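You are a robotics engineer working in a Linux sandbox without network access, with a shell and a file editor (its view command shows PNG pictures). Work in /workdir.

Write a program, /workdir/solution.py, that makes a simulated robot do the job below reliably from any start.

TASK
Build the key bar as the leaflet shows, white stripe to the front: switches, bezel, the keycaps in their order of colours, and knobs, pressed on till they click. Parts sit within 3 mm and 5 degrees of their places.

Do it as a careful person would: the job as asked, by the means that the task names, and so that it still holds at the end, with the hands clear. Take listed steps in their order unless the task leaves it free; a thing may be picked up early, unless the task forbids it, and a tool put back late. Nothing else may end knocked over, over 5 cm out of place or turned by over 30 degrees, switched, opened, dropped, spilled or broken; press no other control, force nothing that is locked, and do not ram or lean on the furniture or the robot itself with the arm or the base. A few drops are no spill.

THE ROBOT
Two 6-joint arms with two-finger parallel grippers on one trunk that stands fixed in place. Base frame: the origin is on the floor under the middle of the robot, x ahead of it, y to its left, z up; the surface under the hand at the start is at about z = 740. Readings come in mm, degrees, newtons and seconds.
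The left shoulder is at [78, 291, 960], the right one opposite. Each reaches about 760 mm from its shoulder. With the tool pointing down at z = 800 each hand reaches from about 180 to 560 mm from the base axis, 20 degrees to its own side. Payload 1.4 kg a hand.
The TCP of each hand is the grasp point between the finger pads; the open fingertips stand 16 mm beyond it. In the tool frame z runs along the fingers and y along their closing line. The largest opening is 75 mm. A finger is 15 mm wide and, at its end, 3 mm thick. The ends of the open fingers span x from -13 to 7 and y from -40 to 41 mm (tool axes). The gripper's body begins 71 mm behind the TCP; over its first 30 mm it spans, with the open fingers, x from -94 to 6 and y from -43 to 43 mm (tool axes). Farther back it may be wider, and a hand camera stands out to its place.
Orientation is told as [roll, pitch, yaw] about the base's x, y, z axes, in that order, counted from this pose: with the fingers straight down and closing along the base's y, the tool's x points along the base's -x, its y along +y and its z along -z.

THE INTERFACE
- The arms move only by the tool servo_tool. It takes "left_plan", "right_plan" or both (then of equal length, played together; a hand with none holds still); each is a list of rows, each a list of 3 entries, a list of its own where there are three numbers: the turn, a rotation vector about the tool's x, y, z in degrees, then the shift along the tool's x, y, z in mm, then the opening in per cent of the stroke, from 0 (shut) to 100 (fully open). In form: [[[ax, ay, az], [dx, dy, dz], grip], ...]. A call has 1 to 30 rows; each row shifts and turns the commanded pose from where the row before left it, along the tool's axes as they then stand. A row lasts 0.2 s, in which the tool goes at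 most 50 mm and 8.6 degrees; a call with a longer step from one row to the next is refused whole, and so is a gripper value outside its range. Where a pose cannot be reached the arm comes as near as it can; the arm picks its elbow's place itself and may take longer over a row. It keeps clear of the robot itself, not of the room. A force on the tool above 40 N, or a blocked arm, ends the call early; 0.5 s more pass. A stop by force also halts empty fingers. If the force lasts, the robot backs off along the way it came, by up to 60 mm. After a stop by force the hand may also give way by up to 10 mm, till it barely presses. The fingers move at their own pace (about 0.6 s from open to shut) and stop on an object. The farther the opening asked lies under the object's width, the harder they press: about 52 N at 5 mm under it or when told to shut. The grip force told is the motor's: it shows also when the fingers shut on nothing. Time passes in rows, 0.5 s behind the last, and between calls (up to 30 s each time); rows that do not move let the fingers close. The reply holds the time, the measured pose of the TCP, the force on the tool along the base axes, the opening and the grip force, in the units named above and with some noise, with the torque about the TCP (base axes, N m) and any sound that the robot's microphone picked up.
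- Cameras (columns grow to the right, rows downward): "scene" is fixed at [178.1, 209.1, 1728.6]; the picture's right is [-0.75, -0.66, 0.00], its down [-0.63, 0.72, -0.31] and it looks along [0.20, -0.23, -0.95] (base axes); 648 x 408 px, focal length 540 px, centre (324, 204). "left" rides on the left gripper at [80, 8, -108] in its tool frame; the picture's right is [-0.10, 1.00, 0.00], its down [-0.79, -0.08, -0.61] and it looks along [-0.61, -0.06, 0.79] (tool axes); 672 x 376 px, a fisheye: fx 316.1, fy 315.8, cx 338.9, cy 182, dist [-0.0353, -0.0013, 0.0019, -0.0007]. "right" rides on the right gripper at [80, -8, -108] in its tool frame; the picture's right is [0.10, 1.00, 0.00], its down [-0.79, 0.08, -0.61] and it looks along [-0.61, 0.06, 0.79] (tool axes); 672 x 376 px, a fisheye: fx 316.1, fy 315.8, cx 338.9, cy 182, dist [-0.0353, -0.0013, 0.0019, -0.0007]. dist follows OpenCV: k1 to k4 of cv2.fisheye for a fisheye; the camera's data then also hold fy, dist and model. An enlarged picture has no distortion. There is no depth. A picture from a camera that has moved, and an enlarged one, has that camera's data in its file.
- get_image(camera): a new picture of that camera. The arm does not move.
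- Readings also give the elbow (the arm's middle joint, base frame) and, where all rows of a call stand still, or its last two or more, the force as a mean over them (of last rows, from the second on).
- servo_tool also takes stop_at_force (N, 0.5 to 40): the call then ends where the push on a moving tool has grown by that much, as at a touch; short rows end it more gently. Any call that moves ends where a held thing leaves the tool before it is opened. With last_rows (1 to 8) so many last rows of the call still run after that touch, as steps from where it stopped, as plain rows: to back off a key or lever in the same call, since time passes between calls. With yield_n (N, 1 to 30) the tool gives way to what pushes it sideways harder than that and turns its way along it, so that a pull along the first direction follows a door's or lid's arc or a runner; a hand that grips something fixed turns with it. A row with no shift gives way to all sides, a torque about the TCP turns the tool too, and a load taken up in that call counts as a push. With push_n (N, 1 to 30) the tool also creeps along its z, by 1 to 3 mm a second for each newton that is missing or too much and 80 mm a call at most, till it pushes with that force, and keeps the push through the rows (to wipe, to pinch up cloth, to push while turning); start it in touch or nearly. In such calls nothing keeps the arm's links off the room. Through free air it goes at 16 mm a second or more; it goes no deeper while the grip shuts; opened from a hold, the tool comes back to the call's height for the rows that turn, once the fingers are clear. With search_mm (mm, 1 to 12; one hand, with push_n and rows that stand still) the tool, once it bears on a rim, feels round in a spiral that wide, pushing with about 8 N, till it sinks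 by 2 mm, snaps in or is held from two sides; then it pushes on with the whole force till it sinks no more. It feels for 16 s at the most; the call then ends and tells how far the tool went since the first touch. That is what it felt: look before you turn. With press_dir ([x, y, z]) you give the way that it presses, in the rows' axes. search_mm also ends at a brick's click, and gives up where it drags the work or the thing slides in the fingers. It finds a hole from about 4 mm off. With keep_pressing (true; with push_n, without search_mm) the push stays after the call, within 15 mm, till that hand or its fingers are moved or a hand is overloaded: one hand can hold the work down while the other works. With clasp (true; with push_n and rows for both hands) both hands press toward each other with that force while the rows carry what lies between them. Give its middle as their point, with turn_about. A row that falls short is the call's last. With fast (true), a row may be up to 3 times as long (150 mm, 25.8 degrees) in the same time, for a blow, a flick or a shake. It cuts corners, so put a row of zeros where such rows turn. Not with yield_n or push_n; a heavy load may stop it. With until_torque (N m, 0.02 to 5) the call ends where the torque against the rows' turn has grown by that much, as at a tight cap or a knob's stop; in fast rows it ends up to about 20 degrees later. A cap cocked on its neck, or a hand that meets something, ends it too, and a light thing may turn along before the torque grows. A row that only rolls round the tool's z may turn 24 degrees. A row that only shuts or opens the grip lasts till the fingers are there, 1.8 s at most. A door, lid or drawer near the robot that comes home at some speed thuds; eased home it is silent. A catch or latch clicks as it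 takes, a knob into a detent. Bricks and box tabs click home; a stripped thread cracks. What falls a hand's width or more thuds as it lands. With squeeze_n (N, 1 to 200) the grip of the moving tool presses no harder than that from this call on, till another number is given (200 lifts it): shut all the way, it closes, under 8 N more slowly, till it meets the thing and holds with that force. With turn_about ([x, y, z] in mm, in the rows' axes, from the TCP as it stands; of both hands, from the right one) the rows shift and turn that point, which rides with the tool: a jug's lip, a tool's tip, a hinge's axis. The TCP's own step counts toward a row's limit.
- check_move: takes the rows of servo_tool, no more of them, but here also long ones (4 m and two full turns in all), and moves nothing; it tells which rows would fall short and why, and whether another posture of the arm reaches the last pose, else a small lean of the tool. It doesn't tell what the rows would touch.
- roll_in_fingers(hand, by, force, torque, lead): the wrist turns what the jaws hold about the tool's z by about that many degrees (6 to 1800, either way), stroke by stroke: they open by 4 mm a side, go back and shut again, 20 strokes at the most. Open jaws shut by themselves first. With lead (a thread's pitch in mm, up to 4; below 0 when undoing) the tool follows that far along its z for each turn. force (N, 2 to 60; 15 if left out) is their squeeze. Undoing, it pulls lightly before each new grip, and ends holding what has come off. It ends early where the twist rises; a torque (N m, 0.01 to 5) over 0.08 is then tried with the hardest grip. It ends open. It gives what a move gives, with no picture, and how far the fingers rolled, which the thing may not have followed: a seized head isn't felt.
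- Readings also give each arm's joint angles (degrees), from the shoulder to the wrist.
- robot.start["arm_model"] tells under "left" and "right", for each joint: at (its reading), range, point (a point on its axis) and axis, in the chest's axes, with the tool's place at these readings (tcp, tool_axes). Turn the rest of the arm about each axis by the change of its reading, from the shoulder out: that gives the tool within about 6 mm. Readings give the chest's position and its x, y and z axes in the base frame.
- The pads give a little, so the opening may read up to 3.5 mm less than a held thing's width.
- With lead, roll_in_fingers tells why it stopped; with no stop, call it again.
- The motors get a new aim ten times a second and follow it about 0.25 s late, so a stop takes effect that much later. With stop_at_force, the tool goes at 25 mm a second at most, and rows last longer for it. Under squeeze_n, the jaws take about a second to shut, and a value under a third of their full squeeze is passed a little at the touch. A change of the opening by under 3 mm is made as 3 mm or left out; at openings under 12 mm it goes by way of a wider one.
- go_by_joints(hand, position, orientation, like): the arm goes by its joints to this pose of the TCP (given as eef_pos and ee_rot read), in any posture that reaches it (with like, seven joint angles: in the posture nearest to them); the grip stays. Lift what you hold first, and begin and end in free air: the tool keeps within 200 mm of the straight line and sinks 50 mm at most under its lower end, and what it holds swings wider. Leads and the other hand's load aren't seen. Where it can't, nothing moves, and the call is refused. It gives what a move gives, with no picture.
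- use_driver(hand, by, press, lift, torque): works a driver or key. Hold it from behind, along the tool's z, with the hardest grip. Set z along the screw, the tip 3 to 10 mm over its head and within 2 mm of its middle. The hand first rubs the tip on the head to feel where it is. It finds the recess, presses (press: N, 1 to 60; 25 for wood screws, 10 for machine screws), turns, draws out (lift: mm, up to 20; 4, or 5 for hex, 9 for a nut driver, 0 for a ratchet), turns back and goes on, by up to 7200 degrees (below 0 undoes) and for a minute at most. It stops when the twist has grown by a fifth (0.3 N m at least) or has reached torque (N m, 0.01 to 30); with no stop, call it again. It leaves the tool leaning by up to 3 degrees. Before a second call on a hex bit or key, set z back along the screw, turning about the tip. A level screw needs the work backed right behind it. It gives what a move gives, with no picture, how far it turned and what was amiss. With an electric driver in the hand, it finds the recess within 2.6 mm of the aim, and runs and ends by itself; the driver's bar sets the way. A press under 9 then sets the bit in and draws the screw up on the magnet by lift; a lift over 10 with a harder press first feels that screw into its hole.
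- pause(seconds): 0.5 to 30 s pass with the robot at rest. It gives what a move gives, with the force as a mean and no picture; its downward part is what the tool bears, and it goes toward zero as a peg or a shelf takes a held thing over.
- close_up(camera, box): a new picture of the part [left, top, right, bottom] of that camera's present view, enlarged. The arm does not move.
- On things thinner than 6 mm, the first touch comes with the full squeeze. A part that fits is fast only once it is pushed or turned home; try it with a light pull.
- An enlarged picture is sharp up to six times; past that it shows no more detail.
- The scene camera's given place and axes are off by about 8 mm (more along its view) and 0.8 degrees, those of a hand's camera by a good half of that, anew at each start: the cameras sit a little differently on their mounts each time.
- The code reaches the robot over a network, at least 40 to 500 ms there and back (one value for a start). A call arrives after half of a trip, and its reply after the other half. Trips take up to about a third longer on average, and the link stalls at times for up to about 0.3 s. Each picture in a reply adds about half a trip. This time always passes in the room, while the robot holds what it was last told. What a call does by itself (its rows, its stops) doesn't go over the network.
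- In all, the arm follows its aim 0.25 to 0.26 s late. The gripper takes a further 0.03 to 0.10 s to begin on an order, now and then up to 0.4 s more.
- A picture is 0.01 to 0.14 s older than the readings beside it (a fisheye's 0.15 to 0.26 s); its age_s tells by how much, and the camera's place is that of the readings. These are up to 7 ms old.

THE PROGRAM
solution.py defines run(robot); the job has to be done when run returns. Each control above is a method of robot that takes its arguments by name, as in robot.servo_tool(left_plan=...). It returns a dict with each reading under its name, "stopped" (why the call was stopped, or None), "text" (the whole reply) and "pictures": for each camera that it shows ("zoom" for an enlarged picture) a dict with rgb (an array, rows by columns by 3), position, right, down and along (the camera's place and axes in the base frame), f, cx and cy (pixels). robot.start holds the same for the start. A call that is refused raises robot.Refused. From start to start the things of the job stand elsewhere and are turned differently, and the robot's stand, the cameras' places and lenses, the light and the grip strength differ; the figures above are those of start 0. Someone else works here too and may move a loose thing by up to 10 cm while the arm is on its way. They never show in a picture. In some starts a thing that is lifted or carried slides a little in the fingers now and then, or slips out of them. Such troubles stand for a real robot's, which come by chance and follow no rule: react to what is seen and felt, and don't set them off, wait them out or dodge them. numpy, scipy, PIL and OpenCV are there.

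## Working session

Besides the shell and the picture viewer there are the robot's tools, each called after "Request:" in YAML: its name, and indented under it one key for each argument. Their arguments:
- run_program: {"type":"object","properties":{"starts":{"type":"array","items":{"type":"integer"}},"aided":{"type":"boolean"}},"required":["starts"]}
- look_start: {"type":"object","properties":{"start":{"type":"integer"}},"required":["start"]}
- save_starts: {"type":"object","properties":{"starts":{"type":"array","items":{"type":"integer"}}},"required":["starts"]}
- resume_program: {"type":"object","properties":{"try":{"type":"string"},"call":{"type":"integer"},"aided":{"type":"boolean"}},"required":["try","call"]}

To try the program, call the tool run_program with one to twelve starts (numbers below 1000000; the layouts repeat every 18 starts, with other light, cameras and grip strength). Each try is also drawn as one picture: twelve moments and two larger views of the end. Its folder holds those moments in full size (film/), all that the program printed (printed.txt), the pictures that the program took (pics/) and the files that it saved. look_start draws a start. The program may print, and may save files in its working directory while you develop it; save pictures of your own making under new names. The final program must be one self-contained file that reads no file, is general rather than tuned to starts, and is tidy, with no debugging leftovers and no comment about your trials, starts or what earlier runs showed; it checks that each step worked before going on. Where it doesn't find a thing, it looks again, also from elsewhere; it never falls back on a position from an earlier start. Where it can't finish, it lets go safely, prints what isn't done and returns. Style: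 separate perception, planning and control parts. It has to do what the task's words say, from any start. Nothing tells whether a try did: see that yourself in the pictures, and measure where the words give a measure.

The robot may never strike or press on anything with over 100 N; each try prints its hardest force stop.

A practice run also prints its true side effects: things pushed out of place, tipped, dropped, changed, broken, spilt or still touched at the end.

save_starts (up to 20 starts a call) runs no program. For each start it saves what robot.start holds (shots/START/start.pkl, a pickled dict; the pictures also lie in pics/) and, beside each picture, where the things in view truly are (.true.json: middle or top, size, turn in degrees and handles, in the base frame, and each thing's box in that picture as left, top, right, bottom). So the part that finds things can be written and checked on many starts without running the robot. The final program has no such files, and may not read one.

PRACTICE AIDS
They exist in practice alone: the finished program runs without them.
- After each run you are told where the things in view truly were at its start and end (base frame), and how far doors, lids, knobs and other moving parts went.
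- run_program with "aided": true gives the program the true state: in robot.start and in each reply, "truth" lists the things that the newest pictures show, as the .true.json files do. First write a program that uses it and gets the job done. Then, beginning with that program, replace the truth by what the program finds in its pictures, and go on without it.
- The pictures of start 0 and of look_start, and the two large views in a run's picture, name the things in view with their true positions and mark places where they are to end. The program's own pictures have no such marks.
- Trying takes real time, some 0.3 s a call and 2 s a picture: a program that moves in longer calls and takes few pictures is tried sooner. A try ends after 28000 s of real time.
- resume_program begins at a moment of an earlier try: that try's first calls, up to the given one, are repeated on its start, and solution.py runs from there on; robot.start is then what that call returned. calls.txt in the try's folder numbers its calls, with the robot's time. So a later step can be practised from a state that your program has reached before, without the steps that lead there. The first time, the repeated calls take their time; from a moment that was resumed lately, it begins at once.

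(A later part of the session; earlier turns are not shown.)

```bash
cd /workdir && cat src/c_vision.py src/d_topview.py
```

```text
# ======================================================================================
# Perception: pictures, and fitting a shape's edges to them
# ======================================================================================

class Picture:
    """One picture with its camera; `pose` is the camera's place in the base frame."""

    def __init__(self, data, pose=None):
        self.rgb = data["rgb"]
        self.focal = np.array([data["f"], data.get("fy", data["f"])], float)
        self.centre = np.array([data["cx"], data["cy"]], float)
        self.distortion = data.get("dist")
        axes = from_axes([data["right"], data["down"], data["along"]])
        self.pose = make_pose(data["position"], axes) if pose is None else pose
        self.size = np.array(self.rgb.shape[1::-1])
        self._colours = {}

    @property
    def eye(self):
        return self.pose[:3, 3]

    def colours(self, blur=0.6):
        """The picture in Lab, smoothed and brought to a standard brightness."""
        blur = round(2 ** (round(2 * np.log2(max(blur, 0.6))) / 2), 2)
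        if blur not in self._colours:
            gain = np.clip(190 / np.percentile(self.rgb[::4, ::4].max(2), 85), 0.9, 1.8)
            scaled = np.minimum(self.rgb * np.float32(gain / 255), 1)
            self._colours[blur] = cv2.GaussianBlur(cv2.cvtColor(scaled, cv2.COLOR_RGB2Lab), (0, 0), blur)
        return self._colours[blur]

    def _bend(self, angle):
        k = self.distortion
        return angle * (1 + k[0] * angle ** 2 + k[1] * angle ** 4 + k[2] * angle ** 6 + k[3] * angle ** 8)

    def project(self, points):
        local = (np.asarray(points, float) - self.eye) @ self.pose[:3, :3]
        if self.distortion is None:
            return local[..., :2] / np.maximum(local[..., 2:], 1.0) * self.focal + self.centre
        radius = np.maximum(np.hypot(local[..., 0], local[..., 1]), 1e-9)
        bent = self._bend(np.minimum(np.arctan2(radius, local[..., 2]), 1.6))
        return local[..., :2] * (bent / radius)[..., None] * self.focal + self.centre

    def scale_at(self, point):
        """Pixels per millimetre at that point."""
        offset = np.asarray(point) - self.eye
        depth = offset @ self.pose[:3, 2] if self.distortion is None else norm(offset)
        return self.focal[0] / max(depth, 30.0)

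    def contains(self, pixels, margin=3):
        inside = ((pixels > margin) & (pixels < self.size - margin)).all(-1)
        if self.distortion is not None:
            inside &= np.linalg.norm(pixels - self.centre, axis=-1) < 315 - margin
        return inside


def sample(image, pixels):
    """Bilinear values at a two-dimensional array of pixel positions."""
    grid = (pixels - 0.5).astype(np.float32)
    return cv2.remap(image, grid[..., 0], grid[..., 1], cv2.INTER_LINEAR, borderMode=cv2.BORDER_REPLICATE)


def hidden_by(planes, eye, points, margin):
    """Which points a convex solid, grown by the margin, hides from the eye."""
    start = planes[:, :3] @ eye + planes[:, 3] - margin
    rate = (points - eye) @ planes[:, :3].T
    cross = -start / np.where(np.abs(rate) < 1e-9, 1e-9, rate)
    enter = np.where(rate < 0, cross, -np.inf).max(1)
    leave = np.where(rate >= 0, cross, np.inf).min(1)
    return (enter < leave) & (enter < 1) & (leave > 0)


def unhidden(eye, points, blockers):
    """Which points (base frame) none of the blockers, pairs of shape and pose, hides from the eye."""
    free = np.ones(len(points), bool)
    for shape, pose in blockers:
        back = inverse(pose)
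        for _, planes in shape.solids:
            free &= ~hidden_by(planes, carry(back, eye), carry(back, points), 0.4)
    return free


@dataclass
class EdgePoints:
    points: np.ndarray
    tangents: np.ndarray
    cues: np.ndarray

    def __len__(self):
        return len(self.points)

    def in_picture(self, picture, pose):
        """Pixel positions and outward normals."""
        pixels = picture.project(carry(pose, self.points))
        along = picture.project(carry(pose, self.points + 0.01 * self.tangents)) - pixels
        along /= np.linalg.norm(along, axis=1, keepdims=True) + 1e-12
        return pixels, np.c_[-along[:, 1], along[:, 0]]


def visible_edges(picture, shape, pose, blockers=(), most=700):
    """Evenly spaced points on those edges of the shape that the picture should show."""
    eye = carry(inverse(pose), picture.eye)
    starts, ends, cues = shape.edges_seen_from(eye)
    first, last = picture.project(carry(pose, starts)), picture.project(carry(pose, ends))
    marks = np.r_[0, np.cumsum(np.minimum(np.linalg.norm(last - first, axis=1), 900))]
    spacing = max(1.5, marks[-1] / most)
    spots = np.arange(spacing / 2, marks[-1], spacing)
    index = np.searchsorted(marks, spots) - 1
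    spans = (ends - starts)[index]
    points = starts[index] + spans * ((spots - marks[index]) / np.diff(marks)[index])[:, None]
    placed = carry(pose, points)
    keep = picture.contains(picture.project(placed)) & unhidden(picture.eye, placed, blockers)
    for _, planes in shape.solids:
        keep &= ~hidden_by(planes, eye, points, -0.25)
    tangents = spans / np.linalg.norm(spans, axis=1, keepdims=True)
    return EdgePoints(points[keep], tangents[keep], cues[index][keep])


def response(change, cues):
    """How strongly a change of colour agrees with the cue; a cue of zero takes any change."""
    return np.where(cues.any(-1), (change * cues).sum(-1), 0.7 * np.linalg.norm(change, axis=-1))


def find_edges(picture, pixels, normals, cues, reach):
    """The offset along each normal to the best edge within reach (pixels), and its strength."""
    step = max(0.5, reach / 10)
    image = picture.colours(step)
    offsets = np.arange(-np.ceil(reach / step) - 3, np.ceil(reach / step) + 4) * step
    line = pixels[:, None] + offsets[None, :, None] * normals[:, None]
    aside = np.c_[normals[:, 1], -normals[:, 0]][:, None] * 2 * step
    profile = (sample(image, line - aside) + sample(image, line) + sample(image, line + aside)) / 3
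    strength = response(profile[:, 4:] - profile[:, :-4], cues[:, None])
    before, here, after = strength[:, :-2], strength[:, 1:-1], strength[:, 2:]
    offsets = offsets[3:-3]
    merit = np.sqrt(np.maximum(here, 0)) * np.exp(-0.5 * (offsets / reach) ** 2)
    merit *= (here >= before) & (here >= after)
    best = (np.arange(len(pixels)), merit.argmax(1))
    curve = np.minimum(before[best] - 2 * here[best] + after[best], -1e-6)
    fine = np.clip(0.5 * (before[best] - after[best]) / curve, -0.5, 0.5)
    return offsets[best[1]] + fine * step, np.where(merit[best] > 0, here[best], 0)


@dataclass
class Fit:
    """A fitted pose, the share of the expected edges that were found, their length in mm,
    and the information matrix of a step in the base axes."""
    pose: np.ndarray
    support: float = 0.0
    length: float = 0.0
    information: np.ndarray = None

    @property
    def merit(self):
        """The length found, less a share of the length missed."""
        return self.length * (1.3 - 0.3 / max(self.support, 0.01))


def better(fit, rival, margin):
    """The rival if its merit is higher by that factor, else the fit."""
    return rival if rival.merit > max(fit.merit * margin, fit.merit) else fit


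def prior_of(shifts, turns, axes=np.eye(3)):
    """The information matrix of a guess that may be this far off along and about the axes."""
    both = np.kron(np.eye(2), axes[:3, :3])
    return both @ np.diag(1 / np.r_[shifts, turns] ** 2) @ both.T


WEAKEST_EDGE = 1.5


def fit_shape(picture, shape, guess, prior, blockers=(), reach=2.0, start=None):
    """Moves the shape till its edges lie on the picture's, which are first sought within reach (mm)."""
    pose = guess if start is None else start
    scale = picture.scale_at(pose[:3, 3])
    ranges = [max(reach * scale, 3.0)]
    while ranges[-1] > 3.0:
        ranges.append(max(ranges[-1] * 0.6, 3.0))
    for pixels_off in ranges + [3.0]:
        edges = visible_edges(picture, shape, pose, blockers)
        if len(edges) < 12:
            return Fit(pose)
        pixels, normals = edges.in_picture(picture, pose)
        offsets, strength = find_edges(picture, pixels, normals, edges.cues, pixels_off)
        found = pixels + offsets[:, None] * normals
        trust = np.clip(strength / WEAKEST_EDGE - 1, 0, 1) * 12 / len(edges) / (pixels_off / 10) ** 2
        for width in (0.6, 0.4, 0.25, 0.2):
            points = carry(pose, edges.points)
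            errors = ((picture.project(points + 0.01 * np.eye(4, 3)[:, None]) - found) * normals).sum(2)
            error, gradient = errors[3], (errors[:3] - errors[3]).T / 0.01
            slopes = np.c_[gradient, np.radians(np.cross(points - pose[:3, 3], gradient))].T
            weighted = slopes * (trust / (1 + (error / (width * pixels_off)) ** 2))
            information = weighted @ slopes.T + prior
            pose = moved(pose, -np.linalg.solve(information, weighted @ error + prior @ outer_step(guess, pose)))
    agrees = (np.abs(error) < max(1.0, 0.2 * scale)) & (strength > WEAKEST_EDGE)
    gaps = np.linalg.norm(np.diff(edges.points, axis=0), axis=1)
    return Fit(pose, float(agrees.mean()), float(agrees.sum() * np.median(gaps)), information)


def promising_starts(picture, shape, guesses, blockers, radius, count):
    """The best few pairs of a guess and a level shift of it, and the step between the shifts tried."""
    scale = picture.scale_at(guesses[0][:3, 3])
    step = max(radius / 7, 1.5 / scale)
    line = np.arange(-np.round(radius / step), np.round(radius / step) + 1) * step
    shifts = lattice(line, line, [0])
    image = picture.colours(0.5 * step * scale)
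    ranked = []
    for guess in guesses:
        edges = visible_edges(picture, shape, guess, blockers, most=220)
        if len(edges) < 8:
            continue
        across = edges.in_picture(picture, guess)[1] * max(0.7 * step * scale, 1.0)
        pixels = picture.project(carry(guess, edges.points)[None] + shifts[:, None])
        change = sample(image, pixels + across) - sample(image, pixels - across)
        strength = np.maximum(response(change, edges.cues[None]), 0.25 * np.linalg.norm(change, axis=-1))
        scores = (np.tanh(strength / 8) * picture.contains(pixels)).mean(1)
        ranked += [(scores[i], guess, shift(*shifts[i]) @ guess) for i in np.argsort(-scores)[:25]]
    chosen = []
    for _, guess, start in sorted(ranked, key=lambda entry: -entry[0]):
        steps = [outer_step(start, other) for _, other in chosen]
        if all(norm(apart[:3]) > 2.5 * step or norm(apart[3:]) > 16 for apart in steps):
            chosen.append((guess, start))
        if len(chosen) == count:
            break
    return chosen, step


def search_shape(picture, shape, guesses, prior, blockers=(), radius=8.0, count=3):
    """Fits the shape from the most promising poses round the guesses and keeps the best fit."""
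    starts, step = promising_starts(picture, shape, guesses, blockers, radius, count)
    fits = [fit_shape(picture, shape, guess, prior, blockers, max(1.0, 1.5 * step), start) for guess, start in starts]
    return max(fits, key=lambda fit: fit.merit, default=Fit(guesses[0]))


def swivelled(pose, angles):
    """The pose turned about the vertical by each of the angles."""
    return [moved(pose, np.array([0, 0, 0, 0, 0, angle])) for angle in angles]
# ======================================================================================
# Perception: telling things by their colour in a view from above
# ======================================================================================

CELL = 1.5
GRID = np.dstack(np.meshgrid(np.arange(170, 880, CELL), np.arange(-640, 640, CELL), [TABLE + 6], indexing="ij"))

# Each hue as log(red / green) and log(blue / green), counted from the mat's own.
HUES = dict(mat=(0, 0), red=(0.9, 0.07), orange=(0.47, -0.6), yellow=(0.08, -0.9), green=(-0.66, -0.37),
            blue=(-0.45, 0.66), brown=(0.3, -0.1), pink=(0.3, 0.25), grey=(-0.08, 0.14),
            mint=(-0.45, 0.02), teal=(-0.7, 0.25))


def tints(rgb):
    """log(red / green), log(blue / green) and log brightness."""
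    logs = np.log(rgb.astype(np.float32) + 8)
    return np.stack([logs[..., 0] - logs[..., 1], logs[..., 2] - logs[..., 1], logs.mean(-1)], -1)


def mat_tint(values):
    """The usual tint among those values that could be the tan mat's."""
    tan = (np.abs(values[:, 0] - 0.1) < 0.13) & (np.abs(values[:, 1] + 0.2) < 0.14) & (values[:, 2] > 4.3)
    return np.median(values[tan] if tan.sum() > 50 else values, axis=0)


def distances_to(mask):
    return np.minimum(cv2.distanceTransform((~mask).astype(np.uint8), cv2.DIST_L2, 5), 1000) * CELL


def grown(mask, distance):
    return distances_to(mask) <= distance


def smoothed(mask, gaps, specks):
    """The mask with its narrow gaps filled and its thin specks taken away."""
    return grown(~grown(~grown(mask, gaps / 2), gaps / 2 + specks / 2), specks / 2)


def cells_of(points):
    """The grid's row and column for each point."""
    index = np.round((np.asarray(points)[..., :2] - GRID[0, 0, :2]) / CELL).astype(int)
    return tuple(np.moveaxis(np.clip(index, 0, np.array(GRID.shape[:2]) - 1), -1, 0))


def footprint(*groups):
    """The cells under the convex outline of each group of points."""
    mask = np.zeros(GRID.shape[:2], np.uint8)
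    for points in groups:
        cv2.fillConvexPoly(mask, cv2.convexHull(np.stack(cells_of(points)[::-1], -1).astype(np.int32)), 1)
    return mask > 0


def regions(mask, smallest, largest=np.inf):
    """The mask's connected parts of such an area, each as a mask."""
    _, labels, boxes, _ = cv2.connectedComponentsWithStats(mask.astype(np.uint8))
    areas = boxes[1:, 4] * CELL ** 2
    return [labels == 1 + index for index in np.flatnonzero((areas > smallest) & (areas < largest))]


def rectangle_round(mask):
    """The centre, the sides and the angle of the smallest rectangle round the mask's cells."""
    return cv2.minAreaRect(GRID[mask][:, :2].astype(np.float32))


def outward_of(mask):
    """The cells that lie beside the mask's or farther from the robot's midline."""
    mask = cv2.dilate(mask.astype(np.uint8), np.ones((121, 9), np.uint8)) > 0
    right, left = np.split(mask, [cells_of((0, 0))[1]], axis=1)
    return np.hstack([np.maximum.accumulate(right[:, ::-1], 1)[:, ::-1], np.maximum.accumulate(left, 1)])


@dataclass
class Patch:
    """A patch of colour: the rectangle round it with its -y side to the front, the height of what it
    lies on, and what it could be."""
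    pose: np.ndarray
    size: np.ndarray
    support: float
    kinds: list


class TopView:
    """A picture laid flat on the table, with a mask for each hue."""

    def __init__(self, picture, blockers):
        pixels = picture.project(GRID)
        coarse = GRID[::4, ::4]
        free = unhidden(picture.eye, coarse.reshape(-1, 3), blockers).reshape(coarse.shape[:2])
        hidden = np.kron(~free, np.ones((4, 4), bool))[:GRID.shape[0], :GRID.shape[1]]
        slant = np.linalg.norm(GRID - picture.eye, axis=2) / (picture.eye[2] - TABLE)
        self.seen, self.steep = picture.contains(pixels) & (slant < 2.1) & ~grown(hidden, 12), slant < 1.55
        values = tints(sample(picture.rgb, pixels))
        self.tints = values - mat_tint(values[self.seen])
        nearest = np.argmin([np.hypot(*(self.tints[..., :2] - hue).transpose(2, 0, 1)) for hue in HUES.values()], 0)
        self.masks = {name: (nearest == index) & self.seen for index, name in enumerate(HUES)}
        brightness = self.tints[..., 2]
        self.masks["dark"] = self.mask("grey", "mat") & (brightness < -0.9)
        self.masks["white"] = self.masks["grey"] & (brightness > -0.12)
        self.masks["mat"] &= ~self.masks["dark"]
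        self.masks["grey"] &= ~self.mask("dark", "white")
        self.foreign = outward_of(smoothed(smoothed(self.mask("mint", "teal"), 0, 16), 90, 40))
        sheets = regions(smoothed(smoothed(self.masks["white"], 6, 18), 80, 40), 3000)
        self.paper = footprint(*(GRID[sheet] for sheet in sheets if min(rectangle_round(sheet)[1]) > 64))

    def mask(self, *names):
        return np.any([self.masks[name] for name in names], axis=0)

    def patches(self, mask, smallest, largest, kinds):
        """The mask's patches of such an area, but none on the leaflet or on a neighbouring mat."""
        elsewhere, found = self.foreign | grown(self.paper, 15) | (np.abs(GRID[..., 0] - 520) > 290), []
        for inside in regions(mask, smallest, largest):
            centre, size, angle = rectangle_round(inside)
            along = STRIPE_TO_FRONT + wrapped(angle + 90 * (size[1] > size[0]) - STRIPE_TO_FRONT, 180)
            pose = make_pose((*centre, TABLE + 6), (0, 0, along))
            pink = max(self.masks["pink"][cells_of(carry(pose, circle(radius, 0)))].mean() for radius in (8, 16))
            if elsewhere[inside].mean() < 0.3:
                found.append(Patch(pose, np.sort(size)[::-1], HOLDER if pink > 0.35 else TABLE, kinds))
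        return found

    def bars(self, mask, kind):
        """The mask's patches that have about the size of a long part."""
        patches = self.patches(smoothed(smoothed(mask, 3, 5), 26, 28), 6000, 26000, [kind])
        return [patch for patch in patches if 185 < patch.size[0] < 290 and patch.size[1] < 130]

    def candidates(self, covered, thorough):
        """Patches that could be parts; `covered` tells whether the bezel lies on the case, whose top may shine."""
        case = self.mask("brown", "grey", "dark", *CAPS) if covered else self.masks["grey"]
        shine = smoothed(self.masks["white"], 0, 8) & ~grown(self.paper, 15)
        found = self.bars(case, CASE) or self.bars(case | shine, CASE)
        found += [] if covered else self.bars(self.masks["brown"], BEZEL)
        pale = self.mask("white", "dark") | self.masks["grey"] & grown(self.masks["white"], 6)
        pale &= thorough | ~footprint(*(carry(patch.pose, rectangle(*patch.size + 6, 0)) for patch in found))
        for colour in set(CAPS) - {"white"}:
            found += self.patches(smoothed(self.masks[colour], 3, 7), 120, 1200, [CAPS[colour]])
        near_white = grown(smoothed(self.masks["white"], 0, 3), 14) & self.steep
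        return found + [patch for patch in self.patches(smoothed(pale, 8, 8), 110, 1500, [SWITCH, KNOB, CAPS["white"]])
                        if patch.size[0] < 60 and (thorough or near_white[cells_of(patch.pose[:3, 3])])]

    def front_edge(self):
        """How clearly the table's bright front edge shows, and how far ahead it lies for each column."""
        light = cv2.GaussianBlur(self.tints[..., 2], (0, 0), 1.0)
        drop = np.where(self.seen & np.roll(self.seen, 5, 0), np.clip(light - np.roll(light, 5, 0), -0.1, 0.2), 0)
        columns = np.flatnonzero(np.abs(GRID[0, :, 1]) < 400)[::3]
        rows = np.flatnonzero((GRID[:, 0, 0] > 200) & (GRID[:, 0, 0] < 460))
        slopes = np.tan(np.radians(np.arange(-6, 6.1, 0.5)))
        lifts = np.round(slopes[:, None] * GRID[0, columns, 1] / CELL).astype(int)
        scores = drop[np.maximum(rows[None, :, None] + lifts[:, None], 0), columns].mean(2)
        slope, row = np.unravel_index(scores.argmax(), scores.shape)
        return float(scores.max()), GRID[rows[row], 0, 0] + slopes[slope] * GRID[0, :, 1]
```

```bash
cd /workdir && cat t35.py && cat st.py && cat lg.sh && cat src/devhooks.py 2>/dev/null || cat devhooks.py; ls runs | tail -30
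```

```text
import re,glob,sys,numpy as np
np.set_printoptions(precision=1,suppress=True,linewidth=200)
for d in sorted(glob.glob('runs/03[678]_*')):
    seat=None; rows=[]; side=''
    def flush():
        if seat is not None and int(sys.argv[1])<=seat<=int(sys.argv[2]) and rows: print(d[5:],seat,side,' '.join(rows)[:260])
    for l in open(d+'/log.txt'):
        if l.startswith('SEAT'): flush(); seat=int(l.split()[1]); rows=[]
        elif l.startswith('TAKE'): side=re.search(r'(left|right) x \S+ tilt (\S+)',l); side=side.group(1)[0]+side.group(2)
        elif 'SIGHT' in l:
            v=np.array(re.search(r'SIGHT \[(.*?)\]',l).group(1).split(),float)
            if v[2]<15: rows.append(f'({v[0]:.1f},{v[1]:.1f},{v[2]:.1f})')
        elif 'heard: snap' in l: rows.append('SNAP')
    flush()
import sys,re,glob
for d in sys.argv[1:]:
    seat=None; out=[]; n=0; picks=0; force=''
    for l in open(d+'/log.txt'):
        if l.startswith('SEAT'):
            if seat is not None: out.append(f'{seat}:{picks}p{n}l{force}')
            seat=l.split()[1]; n=-1; picks=0; force=''
        elif 'SIGHT' in l: n+=1
        elif 'pick miss' in l: picks+=1
        elif 'snap' in l and l.startswith('      '): force+='@'+re.search(r'F \[.* (-?\d+)\.?\]',l).group(1)
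        elif l.startswith('SETBACK'): force+='!'
    out.append(f'{seat}:{picks}p{n}l{force}'); print(d[-7:],' '.join(out))
#!/bin/bash
# lg.sh dir [from-pattern] : compact log
f=$1/log.txt
grep -v '^      \|   >\|   seen\|   bottom\|stripe \|^THING\|edge \|^camera\|^calib' $f | sed 's/  */ /g; s/\[ /[/g; s/ tilt 0.0//' | cut -c1-150
import pickle as _pickle, time as _time
import numpy as np, cv2
np.set_printoptions(precision=2,suppress=True,linewidth=250)
_log=None; _N=[0]; LOG_TO_STDOUT=False; SHOTS=True
def log(*a):
    global _log
    if LOG_TO_STDOUT: return print(*a)
    if _log is None: _log=open('log.txt','a')
    print(*a,file=_log,flush=True)
def draw(pic,items,bl=()):
    im=pic.rgb[...,::-1].copy()
    for shape,pose in items:
        e=visible_edges(pic,shape,pose,bl,most=250)
        if not len(e): continue
        for p in e.in_picture(pic,pose)[0]: cv2.circle(im,(int(p[0]*16-8),int(p[1]*16-8)),14,(255,0,255),-1,cv2.LINE_AA,4)
    return im
def keep(name,p,**k): _pickle.dump(dict(rgb=p.rgb,f=p.focal,c=p.centre,dist=p.distortion,pose=p.pose,**k),open(name+'.pkl','wb'))
def shot(tag,p,items=(),bl=(),full=False,**k):
    if not SHOTS: return
    _N[0]+=1; name=f'{_N[0]:03d}_{tag}'; log('   >',name)
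    cv2.imwrite(name+'.jpg',draw(p,items,bl),[1,85])
    if full:
        if 'patch' in k: q=k['patch']; k['patch']=(q.pose,q.size,q.support,[c.name for c in q.kinds])
        keep(name,p,blockers=[(s.solids,T) for s,T in bl],poses=[T for _,T in items],**k)
def P(T): return f'{T[:3,3]} yaw {heading(T):.1f} tilt {tilt_of(T):.1f}'
def log_call(name,a,r):
    if name!='servo_tool': return
    side='left' if 'left_plan' in a else 'right'
    extra=[l for l in r['text'].split('\n') if l and not l.startswith(('left_','right_','chest','time_s','left joints allow','right joints allow','stops so far'))]
    log(f"      {r['time_s']:.1f} {side[0]} n{len(a[side+'_plan'])}",np.array(r[side+'_eef_pos']),'F',np.array(r.get(side+'_mean force',r[side+'_force'])).round(0),'w',r[side+'_gripper_width'],extra or '')
def draw_scene(scene):
    h=scene.heights(); im=cv2.applyColorMap(np.clip((h-740)*5,0,255).astype(np.uint8),cv2.COLORMAP_JET); im[(h<741)&scene.ground]=230; im[(h<741)&~scene.ground]=120
    return im[::-1,::-1].copy()
def log_scene(scene):
    for t in scene.things: log('THING',t.kind.name,P(t.pose),t.support)
    if SHOTS:
        _N[0]+=1; cv2.imwrite(f'{_N[0]:03d}_scene.png',draw_scene(scene))
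def save_scene(scene,hands):
    _N[0]+=1
    _pickle.dump(dict(things=[(t.kind.name,t.pose,t.support) for t in scene.things],fixtures=scene.fixtures.astype(np.float16),ground=scene.ground,cal=[(h.offsets,h.arm.footing) for h in hands]),open(f'{_N[0]:03d}_scene.pkl','wb'))
def save_calibration(c):
    _pickle.dump(dict(views=[(v.hand.side,v.read_joints) for v in c.views],marks=[(k.name,T) for k,T in c.marks.items()],rows=(c.view_index,c.mark_index,c.seen,c.weights)),open('calibration.pkl','wb'))
try: Job.SETBACKS_PER_STEP=5
except NameError: pass
def log_trouble(t):
    if not isinstance(t,Setback):
        import traceback; log('TRACEBACK',traceback.format_exc())
033_start5
033_start9
034_start1
035_start19
035_start5
035_start9
036_start10
036_start11
036_start2
036_start3
036_start6
036_start8
037_start12
037_start13
037_start14
037_start15
037_start16
037_start17
037_start21
037_start23
037_start24
037_start28
037_start7
037_start9
038_start12
038_start13
038_start15
038_start36
038_start7
038_start9
```

```bash
cd /workdir; cat build.py
```

```text
import sys,glob
text='\n\n'.join(open(f).read().strip('\n')+'\n' for f in sorted(glob.glob('/workdir/src/*.py')))
if 'final' in sys.argv: text=''.join(l for l in text.splitlines(True) if not l.rstrip().endswith('#DEV'))
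else:
    text+='\n\n'+open('/workdir/devhooks.py').read()
    for a in sys.argv[1:]: text+='\n'+open(a).read()
open('/workdir/solution.py','w').write(text); compile(text,'solution.py','exec'); print(len(text.splitlines()),'lines')
```

```bash
cd /workdir && python3 t35.py 7 12 | awk 'length>60' | cut -c1-230 | head -70
```

```text
036_start2 9 r0 (-3.6,0.9,11.8) (-0.2,-1.8,3.4) (-0.0,0.3,1.4) SNAP (0.2,0.5,0.3)
036_start6 7 r20 (0.8,0.7,3.3) (-1.1,-0.7,10.5) (0.6,-0.5,3.4) (-1.4,-0.4,11.2) (2.3,1.0,0.8) (0.6,0.8,0.5) (0.5,0.5,-0.7)
036_start8 8 r0 (-0.1,1.7,4.4) (-0.4,0.1,0.1) SNAP (-0.5,0.1,-0.8)
036_start8 12 r0 (2.3,1.6,2.4) (0.6,0.3,0.3) SNAP (0.6,-0.1,-0.8)
037_start14 7 r0 (0.2,-0.0,3.2) (0.1,0.3,1.6) SNAP (-0.1,-0.1,-0.2)
037_start14 11 r-10 (2.0,-2.1,3.5) (-0.0,-0.1,1.3) SNAP (0.0,0.0,0.2)
037_start14 12 r0 (0.4,-3.7,4.1) (0.3,0.1,1.4) SNAP (0.0,-0.1,0.1)
037_start16 11 r0 (-0.1,1.0,4.4) (-0.2,-0.1,0.8) SNAP (-0.4,-0.1,-0.5)
037_start16 12 r0 (-3.3,2.7,12.3) (-0.1,0.2,1.2) SNAP (-0.1,0.0,-0.1)
037_start17 9 r0 (-1.1,0.1,3.4) (-0.1,0.0,1.3) SNAP (0.1,0.0,0.2)
037_start21 8 r0 (0.5,1.8,3.1) (-0.1,-2.0,3.9) (0.2,0.1,1.5) SNAP (0.2,0.1,0.3)
037_start23 12 r0 (-0.1,-1.5,5.1) (-0.2,-1.1,2.2) SNAP (3.2,1.2,2.0)
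037_start24 9 r0 (-0.9,-3.1,3.8) (0.0,0.3,1.2) SNAP (-0.1,0.5,-0.1)
037_start24 10 r0 (1.6,-1.8,3.2) (0.5,1.8,5.7) (-0.8,-0.2,0.3) SNAP (-0.6,-0.1,-0.8)
037_start28 9 l0 (0.7,2.2,2.7) (0.5,0.0,0.2) SNAP (0.5,-0.0,-0.7)
037_start28 12 l0 (-0.7,2.1,3.1) (-0.3,0.1,1.4) SNAP (-0.0,0.1,0.2)
038_start36 7 r0 (0.4,2.0,2.5) (-0.6,-0.1,0.9) (1.4,-0.8,2.6) (2.1,-1.0,3.4) (2.1,1.6,3.8) (-0.1,1.7,3.3) (-0.0,1.6,3.5) (0.2,-0.1,3.7) (0.4,-0.1,3.9) (-2.2,-2.4,4.4) (-0.5,0.2,3.7) (0.9,-0.5,3.7) (1.1,-0.5,4.1) (0.1,-0.3,2.3) (0.
038_start36 7 l0 (2.5,0.1,2.5) (2.2,0.8,3.4) (1.1,0.3,4.6) (1.0,-0.1,4.2) (1.0,-0.0,4.0) (0.2,-0.3,4.4) (-1.2,-1.9,5.0) (-1.3,1.4,4.3) (-0.1,1.7,3.3) (-0.1,1.6,3.4) (-2.0,0.1,4.8) (-2.1,-0.2,4.3) (-4.1,-3.4,4.6) (1.4,0.7,1.7) (-0.
```

```bash
cd /workdir && python3 t35.py 13 14 | cut -c1-260 | head -50
```

```text
036_start2 13 r10 (-1.1,-1.0,9.5) (-0.9,-0.4,9.9) (0.1,-0.3,9.6) (0.4,-0.3,5.2) SNAP (0.3,-0.2,0.9)
036_start2 14 r-10 (-0.4,0.2,8.7) (0.0,0.0,3.3) SNAP (0.2,0.3,-0.1)
036_start8 13 r-10 (0.9,0.8,9.4) (0.4,-0.2,1.9) SNAP (0.2,0.1,0.7)
036_start8 14 r0 (-0.6,-0.2,3.6) SNAP (-0.5,0.1,-0.4)
037_start14 13 r0 (-0.6,0.2,6.0) SNAP (-0.4,0.4,-0.7)
037_start14 14 r0 (0.6,0.4,3.8) SNAP (0.5,0.4,0.4)
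037_start16 13 r20 (-1.2,1.8,10.7) (0.1,0.3,9.0) (2.3,-0.9,10.5) (-1.5,1.3,9.9) (1.5,-1.5,10.8) (-3.8,1.3,10.2) (-2.0,0.1,9.4) (-0.4,-0.6,9.8) (2.7,-2.9,11.6) (-1.6,-0.0,9.7) (2.0,-1.9,11.1) (-1.3,0.6,8.8) (2.6,0.2,10.3) (0.2,2.5,10.4) (4.0,-0.6,10.3) (0.3,2.5
037_start16 13 l0 (0.1,-0.2,8.9) (-0.9,-0.2,9.0) (-0.5,0.0,8.8) (1.1,2.2,10.8) (-0.5,-0.5,3.3) SNAP (-0.5,-0.2,-0.2)
037_start16 14 r0 (-2.9,-2.4,10.6) (-1.4,-4.8,10.4) (-3.5,2.1,10.4) (-0.3,1.6,9.8) (0.6,1.0,10.0) (0.8,0.4,10.0) (0.4,0.5,9.8) (0.5,0.0,2.5) SNAP (-0.1,0.3,0.7)
037_start17 13 r0 (-1.4,-0.8,9.5) (-0.4,-0.3,9.2) (0.2,0.0,6.1) SNAP (0.4,0.1,0.5)
037_start17 14 r0 (0.4,-0.4,5.3) SNAP (0.3,-0.1,-0.1)
037_start21 13 l0 (-1.7,0.8,10.5) (-1.4,0.9,10.3) (0.4,-0.0,4.7) SNAP (0.6,0.1,-0.2)
037_start21 14 r0 (0.5,-0.4,6.7) SNAP (0.6,-0.3,0.3)
037_start23 13 r-10 (-3.2,1.7,12.4) (-0.4,-2.6,11.0) (-1.8,0.1,9.2) (-0.1,0.6,8.7) (-0.2,0.4,8.3) SNAP (-0.7,0.1,-0.3)
037_start23 14 r0 (-0.8,0.1,5.5) SNAP (-0.4,0.3,-0.3)
037_start24 13 l0 (-1.1,0.4,10.1) (-0.0,-0.3,1.6) SNAP (-0.1,0.1,0.5)
037_start24 14 r0 (0.7,0.8,9.0) (-0.1,1.6,9.7) (0.4,0.0,1.4) SNAP (0.6,0.2,0.5)
037_start28 13 l0 (0.1,-0.5,8.0) SNAP (0.4,-0.1,-0.6)
037_start28 14 l0 (-0.6,2.0,10.3) (0.1,0.3,8.6) (0.1,0.1,8.5) SNAP (0.0,0.3,-0.3)
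038_start13 13 l0 (1.0,-0.1,8.5) SNAP
038_start13 14 r0 (0.1,0.7,8.9) (1.9,-0.0,3.1) SNAP
038_start15 13 r0 (-0.6,1.2,9.2) SNAP
038_start15 14 r0 (-0.3,-0.2,8.6) (0.1,-0.5,2.1) SNAP
038_start7 13 l0 (-1.1,-0.2,9.1) (-0.5,-0.6,9.2) (-0.8,0.1,8.9) (-0.5,-0.4,6.3) SNAP
038_start7 14 l0 (0.0,0.9,9.1) (0.3,-0.2,8.4) SNAP
038_start9 13 r0 (-1.5,-0.4,8.6) (-0.4,-0.3,0.7) SNAP
038_start9 14 r0 (-0.9,-0.2,9.4) (-0.2,0.1,2.4) (1.7,0.3,2.6) (1.6,0.4,3.6) (1.6,0.4,2.6) (1.4,0.3,4.3) (1.5,0.4,2.6) (1.5,0.3,4.0) (1.5,0.3,2.5) (-2.5,-0.8,11.2) (0.4,0.5,9.2) (1.0,0.3,2.3) (1.1,0.4,1.9) (0.8,0.3,4.0) (1.1,0.3,2.2) (0.8,0.6,3.0) (0.9,0.4,2.0)
038_start9 14 r0 (1.0,1.2,11.1) (1.3,2.1,10.6) (-0.1,0.9,10.3) (0.3,0.3,10.3) (-0.3,0.4,10.2) (-0.2,-1.3,10.2) (-0.3,-1.6,10.3) (-0.6,0.5,10.8) (2.8,-0.5,10.6) (2.1,0.8,10.3) (1.7,0.3,10.2) (-0.5,0.5,10.2) (-0.0,-0.8,10.2) (0.3,-2.0,10.2) (0.1,-0.9,10.3) (1.0,
038_start9 14 r0 (0.5,-1.7,10.8) (-0.4,-0.6,10.4) (-0.2,-1.4,10.3) (1.2,0.5,10.4) (1.2,0.1,10.3) (0.1,1.4,10.2) (0.1,1.3,10.2) (-0.4,0.1,10.2) (-0.5,-1.4,10.3) (1.1,-0.1,10.4) (-0.4,1.0,10.2) (-1.6,-0.8,10.2) (-1.9,-0.8,10.2) (-1.9,-0.4,10.2) (0.9,0.8,10.4) (1
038_start9 14 r0 (-0.6,0.1,10.7) (-0.5,-1.6,10.5) (1.5,0.4,10.4) (0.6,1.6,10.2) (1.6,-0.4,10.3) (-0.1,1.1,10.2) (0.4,-1.2,10.2) (0.9,0.5,10.3) (0.4,0.9,10.3) (-0.1,-0.1,10.3) (-1.9,0.1,10.2) (-0.9,-1.7,10.3) (-1.7,-0.9,10.3) (0.6,-0.4,10.3) (0.5,1.2,10.3) (0.3
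```

```bash
cd /workdir && ./lg.sh runs/038_start12 | sed -n '/^SEAT 6/,$p' | head -120
```

```text
SEAT 6 bezel 338.6
PLAN 6.8 stage [512. -90. 740.] yaw -60.0
TAKE bezel [668.49 31.15 752.6 ] yaw -95.2 right x 80.3 tilt 54 joints [28.77 71.57 57.25 3.93 116.6 21.9 ]
 located bezel [-3.01 10.07 3.14 0.17 -0.61 -3.42] 0.67 379
SETBACK the bezel cannot be taken as planned
work spot [380.08 -5.74 760.85] yaw -90.1 tilt 0.2 15.5 stay 15.5
SEAT 6 bezel 350.9
PLAN 7.3 stage [556. 130. 740.] yaw -90.0
TAKE bezel [678.93 48.65 752.6 ] yaw -98.6 left x -80.3 tilt 48 joints [16.97 69.79 56.38 7.36 96.2 5.65]
 located bezel [-11.43 -7.22 2.18 -0.4 -0.51 3.93] 0.59 314
SETBACK the bezel cannot be taken as planned
work spot [380.08 -5.74 760.85] yaw -90.1 tilt 0.2 15.5 stay 15.5
SEAT 6 bezel 364.6
PLAN 8.0 stage [512. -90. 740.] yaw -60.0
TAKE bezel [671.93 37.01 752.6 ] yaw -94.7 left x -80.3 tilt 40 joints [18.6 76.15 38.69 27.22 98.86 10.8 ]
 located bezel [-6.58 -10.12 2.81 -0.45 -0.78 -0.35] 0.7 389
SETBACK the bezel cannot be taken as planned
work spot [382.65 -8.81 760. ] yaw -90.3 16.2 stay 16.2
SEAT 6 bezel 459.6
PLAN 8.1 stage [511.41 -90.34 746.21] yaw -60.0 tilt 15.0
TAKE bezel [668.47 27.11 752.6 ] yaw -95.3 left x -80.3 tilt 57 joints [20.75 64.57 73.95 -13.31 102.86 8.67]
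 located bezel [-2.32 -1.29 2.99 -0.74 -0.31 0.69] 0.76 424
 located bezel [-9.4 1.17 0.29 0.05 0.65 1.17] 0.85 440
 pick miss [15.01 -0.26 8.32 0.21 -0.73 -1.12]
 located bezel [-4.93 -1. 0.16 -0.06 -0.28 0.43] 0.85 444
 pick miss [7.06 1.91 5.52 -0.16 -0.61 -0.19]
 located bezel [-5.95 -1.83 -0.07 -0.14 0.2 0.86] 0.79 410
 pick miss [7.87 1.95 3.25 -0.09 -0.51 -1.37]
 located bezel [-6.22 1.31 -0.02 0. 0.32 1.39] 0.82 437
 pick miss [8.5 -0.45 3.79 -0.3 -0.63 -1.25]
 located bezel [1.6 -1.1 -0.75 -0.14 0.03 -2.71] 0.81 436
 pick miss [-2.77 0.1 3.92 -0.75 -1.24 2.81]
 located bezel [3.01 3.16 -0.02 0.02 -0.15 -1.2 ] 0.92 406
 pick miss [-4.54 -5.09 4.32 -0.39 -1.51 1.22]
 located bezel [0.29 1.07 -0.27 -0.07 0.02 -0.31] 0.82 455
 pick miss [-1.68 -1.05 4.17 -0.42 -1.38 0.4 ]
 located bezel [1.14 0.06 0.02 0. 0.02 0.09] 0.93 398
 pick miss [-1.89 -0.93 4.23 -0.48 -1.48 0.32]
SETBACK the fingers did not come round the bezel
work spot [384.41 -5.93 760. ] yaw -90.0 16.4 stay 16.4
SEAT 6 bezel 580.1
PLAN 7.3 stage [556. 130. 740.] yaw -90.0
TAKE bezel [662.22 32.72 752.6 ] yaw -91.7 left x -80.3 tilt 48 joints [20.6 65.26 65.32 4.24 103.88 13.01]
 located bezel [-1.57 -5.42 2.72 -0.72 -0.84 0.15] 0.77 446
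 located bezel [-1.51 -0.22 -0.17 0.31 0.56 2.46] 0.69 403
 pick miss [3.58 5.72 -1.3 -0.13 -0.46 -2.66]
 located bezel [-0.06 0.94 1. -0.04 -0.12 1.16] 0.72 378
 pick miss [1.49 0.94 -0.63 -0.21 -0.59 -0.89]
 hoist short 6.5
 held [0.13 -0.04 -0.03 0.19 0.09 -0.07] 0.88 416 
 held [0.14 -0.03 -0.05 0.12 0.09 -0.13] 0.92 441 
 held [0.07 0.04 0.2 -0.18 0.03 0.39] 0.85 394 
 set down [-0.29 1.93 1.65 0.35 -0. 0.24] 2.3
 touch down [0.16 3.3 2.08 0.28 0.1 0.36] 0.1
 located bezel [3.75 -0.27 2.23 -0.45 -0.64 -1.46] 0.97 610
PLAN 2.1 last [384.41 -5.93 760. ] yaw 90.0
TAKE bezel [565.45 129.61 740. ] yaw -91.1 left x 0 tilt 0 joints [14.47 74.94 37.79 68.49 90. 103.37]
 located bezel [-11.48 4.62 1.33 -0.38 -0.12 -0.43] 0.93 663
SETBACK the bezel cannot be taken as planned
```

```bash
cd /workdir && grep -n '^THING\|^calib\|^camera' runs/038_start12/log.txt | head -40; ls runs/038_start12 | grep -v '^[0-9]'; cat runs/038_start12/printed.txt | head -20
```

```text
1:camera left [-3.49  1.   -2.56  0.08 -0.38  0.05] 0.75
2:camera right [-6.08  1.32 -1.93  0.02 -0.1  -0.04] 0.76
199:calibration left [ 0.7   2.73 -3.12  4.45 -1.25  0.7   0.36  4.97 -2.58 -0.31 -1.17] 54 [0.76 1.39 1.16 0.35 0.42 0.36]
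200:calibration right [ 0.72  3.07 -1.66  4.24  1.69  0.34 -0.31 -4.97  1.83  0.35 -1.41] 54 [0.76 1.39 1.16 0.35 0.42 0.36]
283:THING switch [440.17 151.51 752.3 ] yaw -164.6 tilt 0.0 752.6
284:THING switch [449.88 116.48 752.3 ] yaw -74.6 tilt 0.0 752.6
285:THING red keycap [ 451.78 -174.77  740.  ] yaw -53.1 tilt 0.0 740.0
286:THING switch [477.1  161.72 752.3 ] yaw -164.6 tilt 0.0 752.6
287:THING switch [459.61  81.45 752.3 ] yaw -74.6 tilt 0.0 752.6
288:THING switch [486.83 126.69 752.3 ] yaw -164.7 tilt 0.0 752.6
289:THING switch [496.57  91.66 752.3 ] yaw -74.7 tilt 0.0 752.6
290:THING orange keycap [ 620.06 -216.15  740.  ] yaw -60.3 tilt 0.0 740.0
291:THING yellow keycap [ 615.86 -268.45  740.  ] yaw 75.9 tilt 0.0 740.0
292:THING blue keycap [ 525.6 -288.6  740. ] yaw -18.2 tilt 0.0 740.0
293:THING white keycap [ 485.02 -299.09  740.  ] yaw 37.5 tilt 0.0 740.0
294:THING green keycap [ 605.46 -328.47  740.  ] yaw -92.2 tilt 0.0 740.0
295:THING knob [ 496.9  -186.14  740.  ] yaw -178.2 tilt 0.0 740.0
296:THING knob [ 576.44 -265.12  740.  ] yaw -5.3 tilt 0.0 740.0
297:THING bezel [668.49  31.15 752.6 ] yaw -95.2 tilt 0.0 752.6
298:THING case [487.93 -44.02 760.  ] yaw 48.9 tilt 0.0 740.0
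847:THING white keycap [ 484.16 -297.73  740.  ] yaw -142.4 tilt 0.0 740.0
848:THING red keycap [ 450.8  -176.09  740.  ] yaw -52.5 tilt 0.0 740.0
849:THING orange keycap [ 623.52 -217.87  740.  ] yaw 30.2 tilt 0.0 740.0
850:THING blue keycap [ 523.04 -286.34  740.  ] yaw -18.0 tilt 0.0 740.0
851:THING yellow keycap [ 619.88 -269.92  740.  ] yaw -101.5 tilt 0.0 740.0
852:THING green keycap [ 608.85 -328.53  740.  ] yaw -1.7 tilt 0.0 740.0
853:THING knob [ 493.42 -184.2   740.  ] yaw 178.2 tilt 0.0 740.0
854:THING bezel [668.47  27.11 752.6 ] yaw -95.3 tilt 0.0 752.6
855:THING knob [ 572.8  -262.09  740.  ] yaw -177.1 tilt 0.0 740.0
856:THING knob [ 312.76 -215.82  750.93] yaw -97.2 tilt 88.7 740.0
857:THING case [382.65  -8.81 760.  ] yaw -90.3 tilt 0.0 740.0
1016:THING knob [ 495.71 -184.42  740.  ] yaw -179.1 tilt 0.0 740.0
1017:THING white keycap [ 484.37 -297.83  740.  ] yaw -142.2 tilt 0.0 740.0
1018:THING red keycap [ 453.93 -181.58  740.  ] yaw 36.9 tilt 0.0 740.0
1019:THING switch [382.57 -45.37 757.22] yaw 0.4 tilt 0.0 757.5228111701051
1020:THING orange keycap [ 622.35 -220.99  740.  ] yaw -59.4 tilt 0.0 740.0
1021:THING bezel [662.22  32.72 752.6 ] yaw -91.7 tilt 0.0 752.6
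1022:THING yellow keycap [ 618.87 -273.43  740.  ] yaw -11.5 tilt 0.0 740.0
1023:THING blue keycap [ 526.92 -293.62  740.  ] yaw -18.0 tilt 0.0 740.0
1024:THING green keycap [ 608.78 -329.6   740.  ] yaw -1.9 tilt 0.0 740.0
calibration.pkl
calls.txt
film
film.png
log.txt
pics
printed.txt
solution.py
Setback: the bezel cannot be taken as planned.
Setback: the bezel cannot be taken as planned.
Setback: the bezel cannot be taken as planned.
Setback: the fingers did not come round the bezel.
Setback: the bezel cannot be taken as planned.
Not done: bezel, red keycap, orange keycap, yellow keycap, green keycap, blue keycap, white keycap, knob, knob
```

```bash
cd /workdir && awk '/tilt 57/{f=1} f{print} /did not come round/{exit}' runs/038_start12/log.txt | cut -c1-170 | head -70
```

```text
TAKE bezel [668.47  27.11 752.6 ] yaw -95.3 tilt 0.0 left x -80.3 tilt 57 joints [ 20.75  64.57  73.95 -13.31 102.86   8.67]
      473.7 l n16 [675.6 114.2 818.8] F [-2.  1.  0.] w 56.2 
   located bezel [-2.32 -1.29  2.99 -0.74 -0.31  0.69] 0.76 424
   > 236_locate
      476.7 l n10 [672.8 113.1 791.3] F [ 0. -1.  0.] w 56.2 
      trim [3.61 2.09 8.77] [-1.81 -1.04 -2.5 ]
   located bezel [-9.4   1.17  0.29  0.05  0.65  1.17] 0.85 440
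   > 237_locate
   pick miss [15.01 -0.26  8.32  0.21 -0.73 -1.12]
      479.7 l n10 [658.8 114.2 788.7] F [0. 0. 1.] w 56.2 
      trim [1.27 1.36 5.83] [-2.44 -1.73 -5.  ]
   located bezel [-4.93 -1.    0.16 -0.06 -0.28  0.43] 0.85 444
   > 238_locate
   pick miss [ 7.06  1.91  5.52 -0.16 -0.61 -0.19]
      482.7 l n10 [652.3 112.3 786.4] F [-1.  0.  1.] w 56.2 
      trim [0.76 0.17 3.3 ] [-2.82 -1.81 -6.65]
   located bezel [-5.95 -1.83 -0.07 -0.14  0.2   0.86] 0.79 410
   > 239_locate
   pick miss [ 7.87  1.95  3.25 -0.09 -0.51 -1.37]
      485.7 l n10 [644.5 111.  786.9] F [-1.  1.  2.] w 56.2 
      trim [0.18 0.79 3.91] [-2.91 -2.21 -8.61]
   located bezel [-6.22  1.31 -0.02  0.    0.32  1.39] 0.82 437
   > 240_locate
   pick miss [ 8.5  -0.45  3.79 -0.3  -0.63 -1.25]
      488.6 l n10 [638.3 110.7 786.4] F [-0.  0.  2.] w 56.2 
      trim [2.95 0.08 3.47] [-4.38 -2.25 -9.  ]
   located bezel [ 1.6  -1.1  -0.75 -0.14  0.03 -2.71] 0.81 436
   > 241_locate
   pick miss [-2.77  0.1   3.92 -0.75 -1.24  2.81]
      491.6 l n10 [641.3 108.8 786.9] F [-1.  1.  1.] w 56.2 
      trim [ 0.96 -1.71  4.66] [-4.86 -1.39 -9.  ]
   located bezel [ 3.01  3.16 -0.02  0.02 -0.15 -1.2 ] 0.92 406
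   > 242_locate
   pick miss [-4.54 -5.09  4.32 -0.39 -1.51  1.22]
      494.6 l n10 [644.9 114.  786.5] F [-0. -0.  1.] w 56.2 
      trim [-0.7  -0.25  4.24] [-4.51 -1.27 -9.  ]
   located bezel [ 0.29  1.07 -0.27 -0.07  0.02 -0.31] 0.82 455
   > 243_locate
   pick miss [-1.68 -1.05  4.17 -0.42 -1.38  0.4 ]
      497.6 l n10 [645.7 114.2 786.6] F [ 1. -0.  1.] w 56.2 
      trim [-0.36 -1.    4.61] [-4.33 -0.77 -9.  ]
   located bezel [1.14 0.06 0.02 0.   0.02 0.09] 0.93 398
   > 244_locate
   pick miss [-1.89 -0.93  4.23 -0.48 -1.48  0.32]
SETBACK the fingers did not come round the bezel
```

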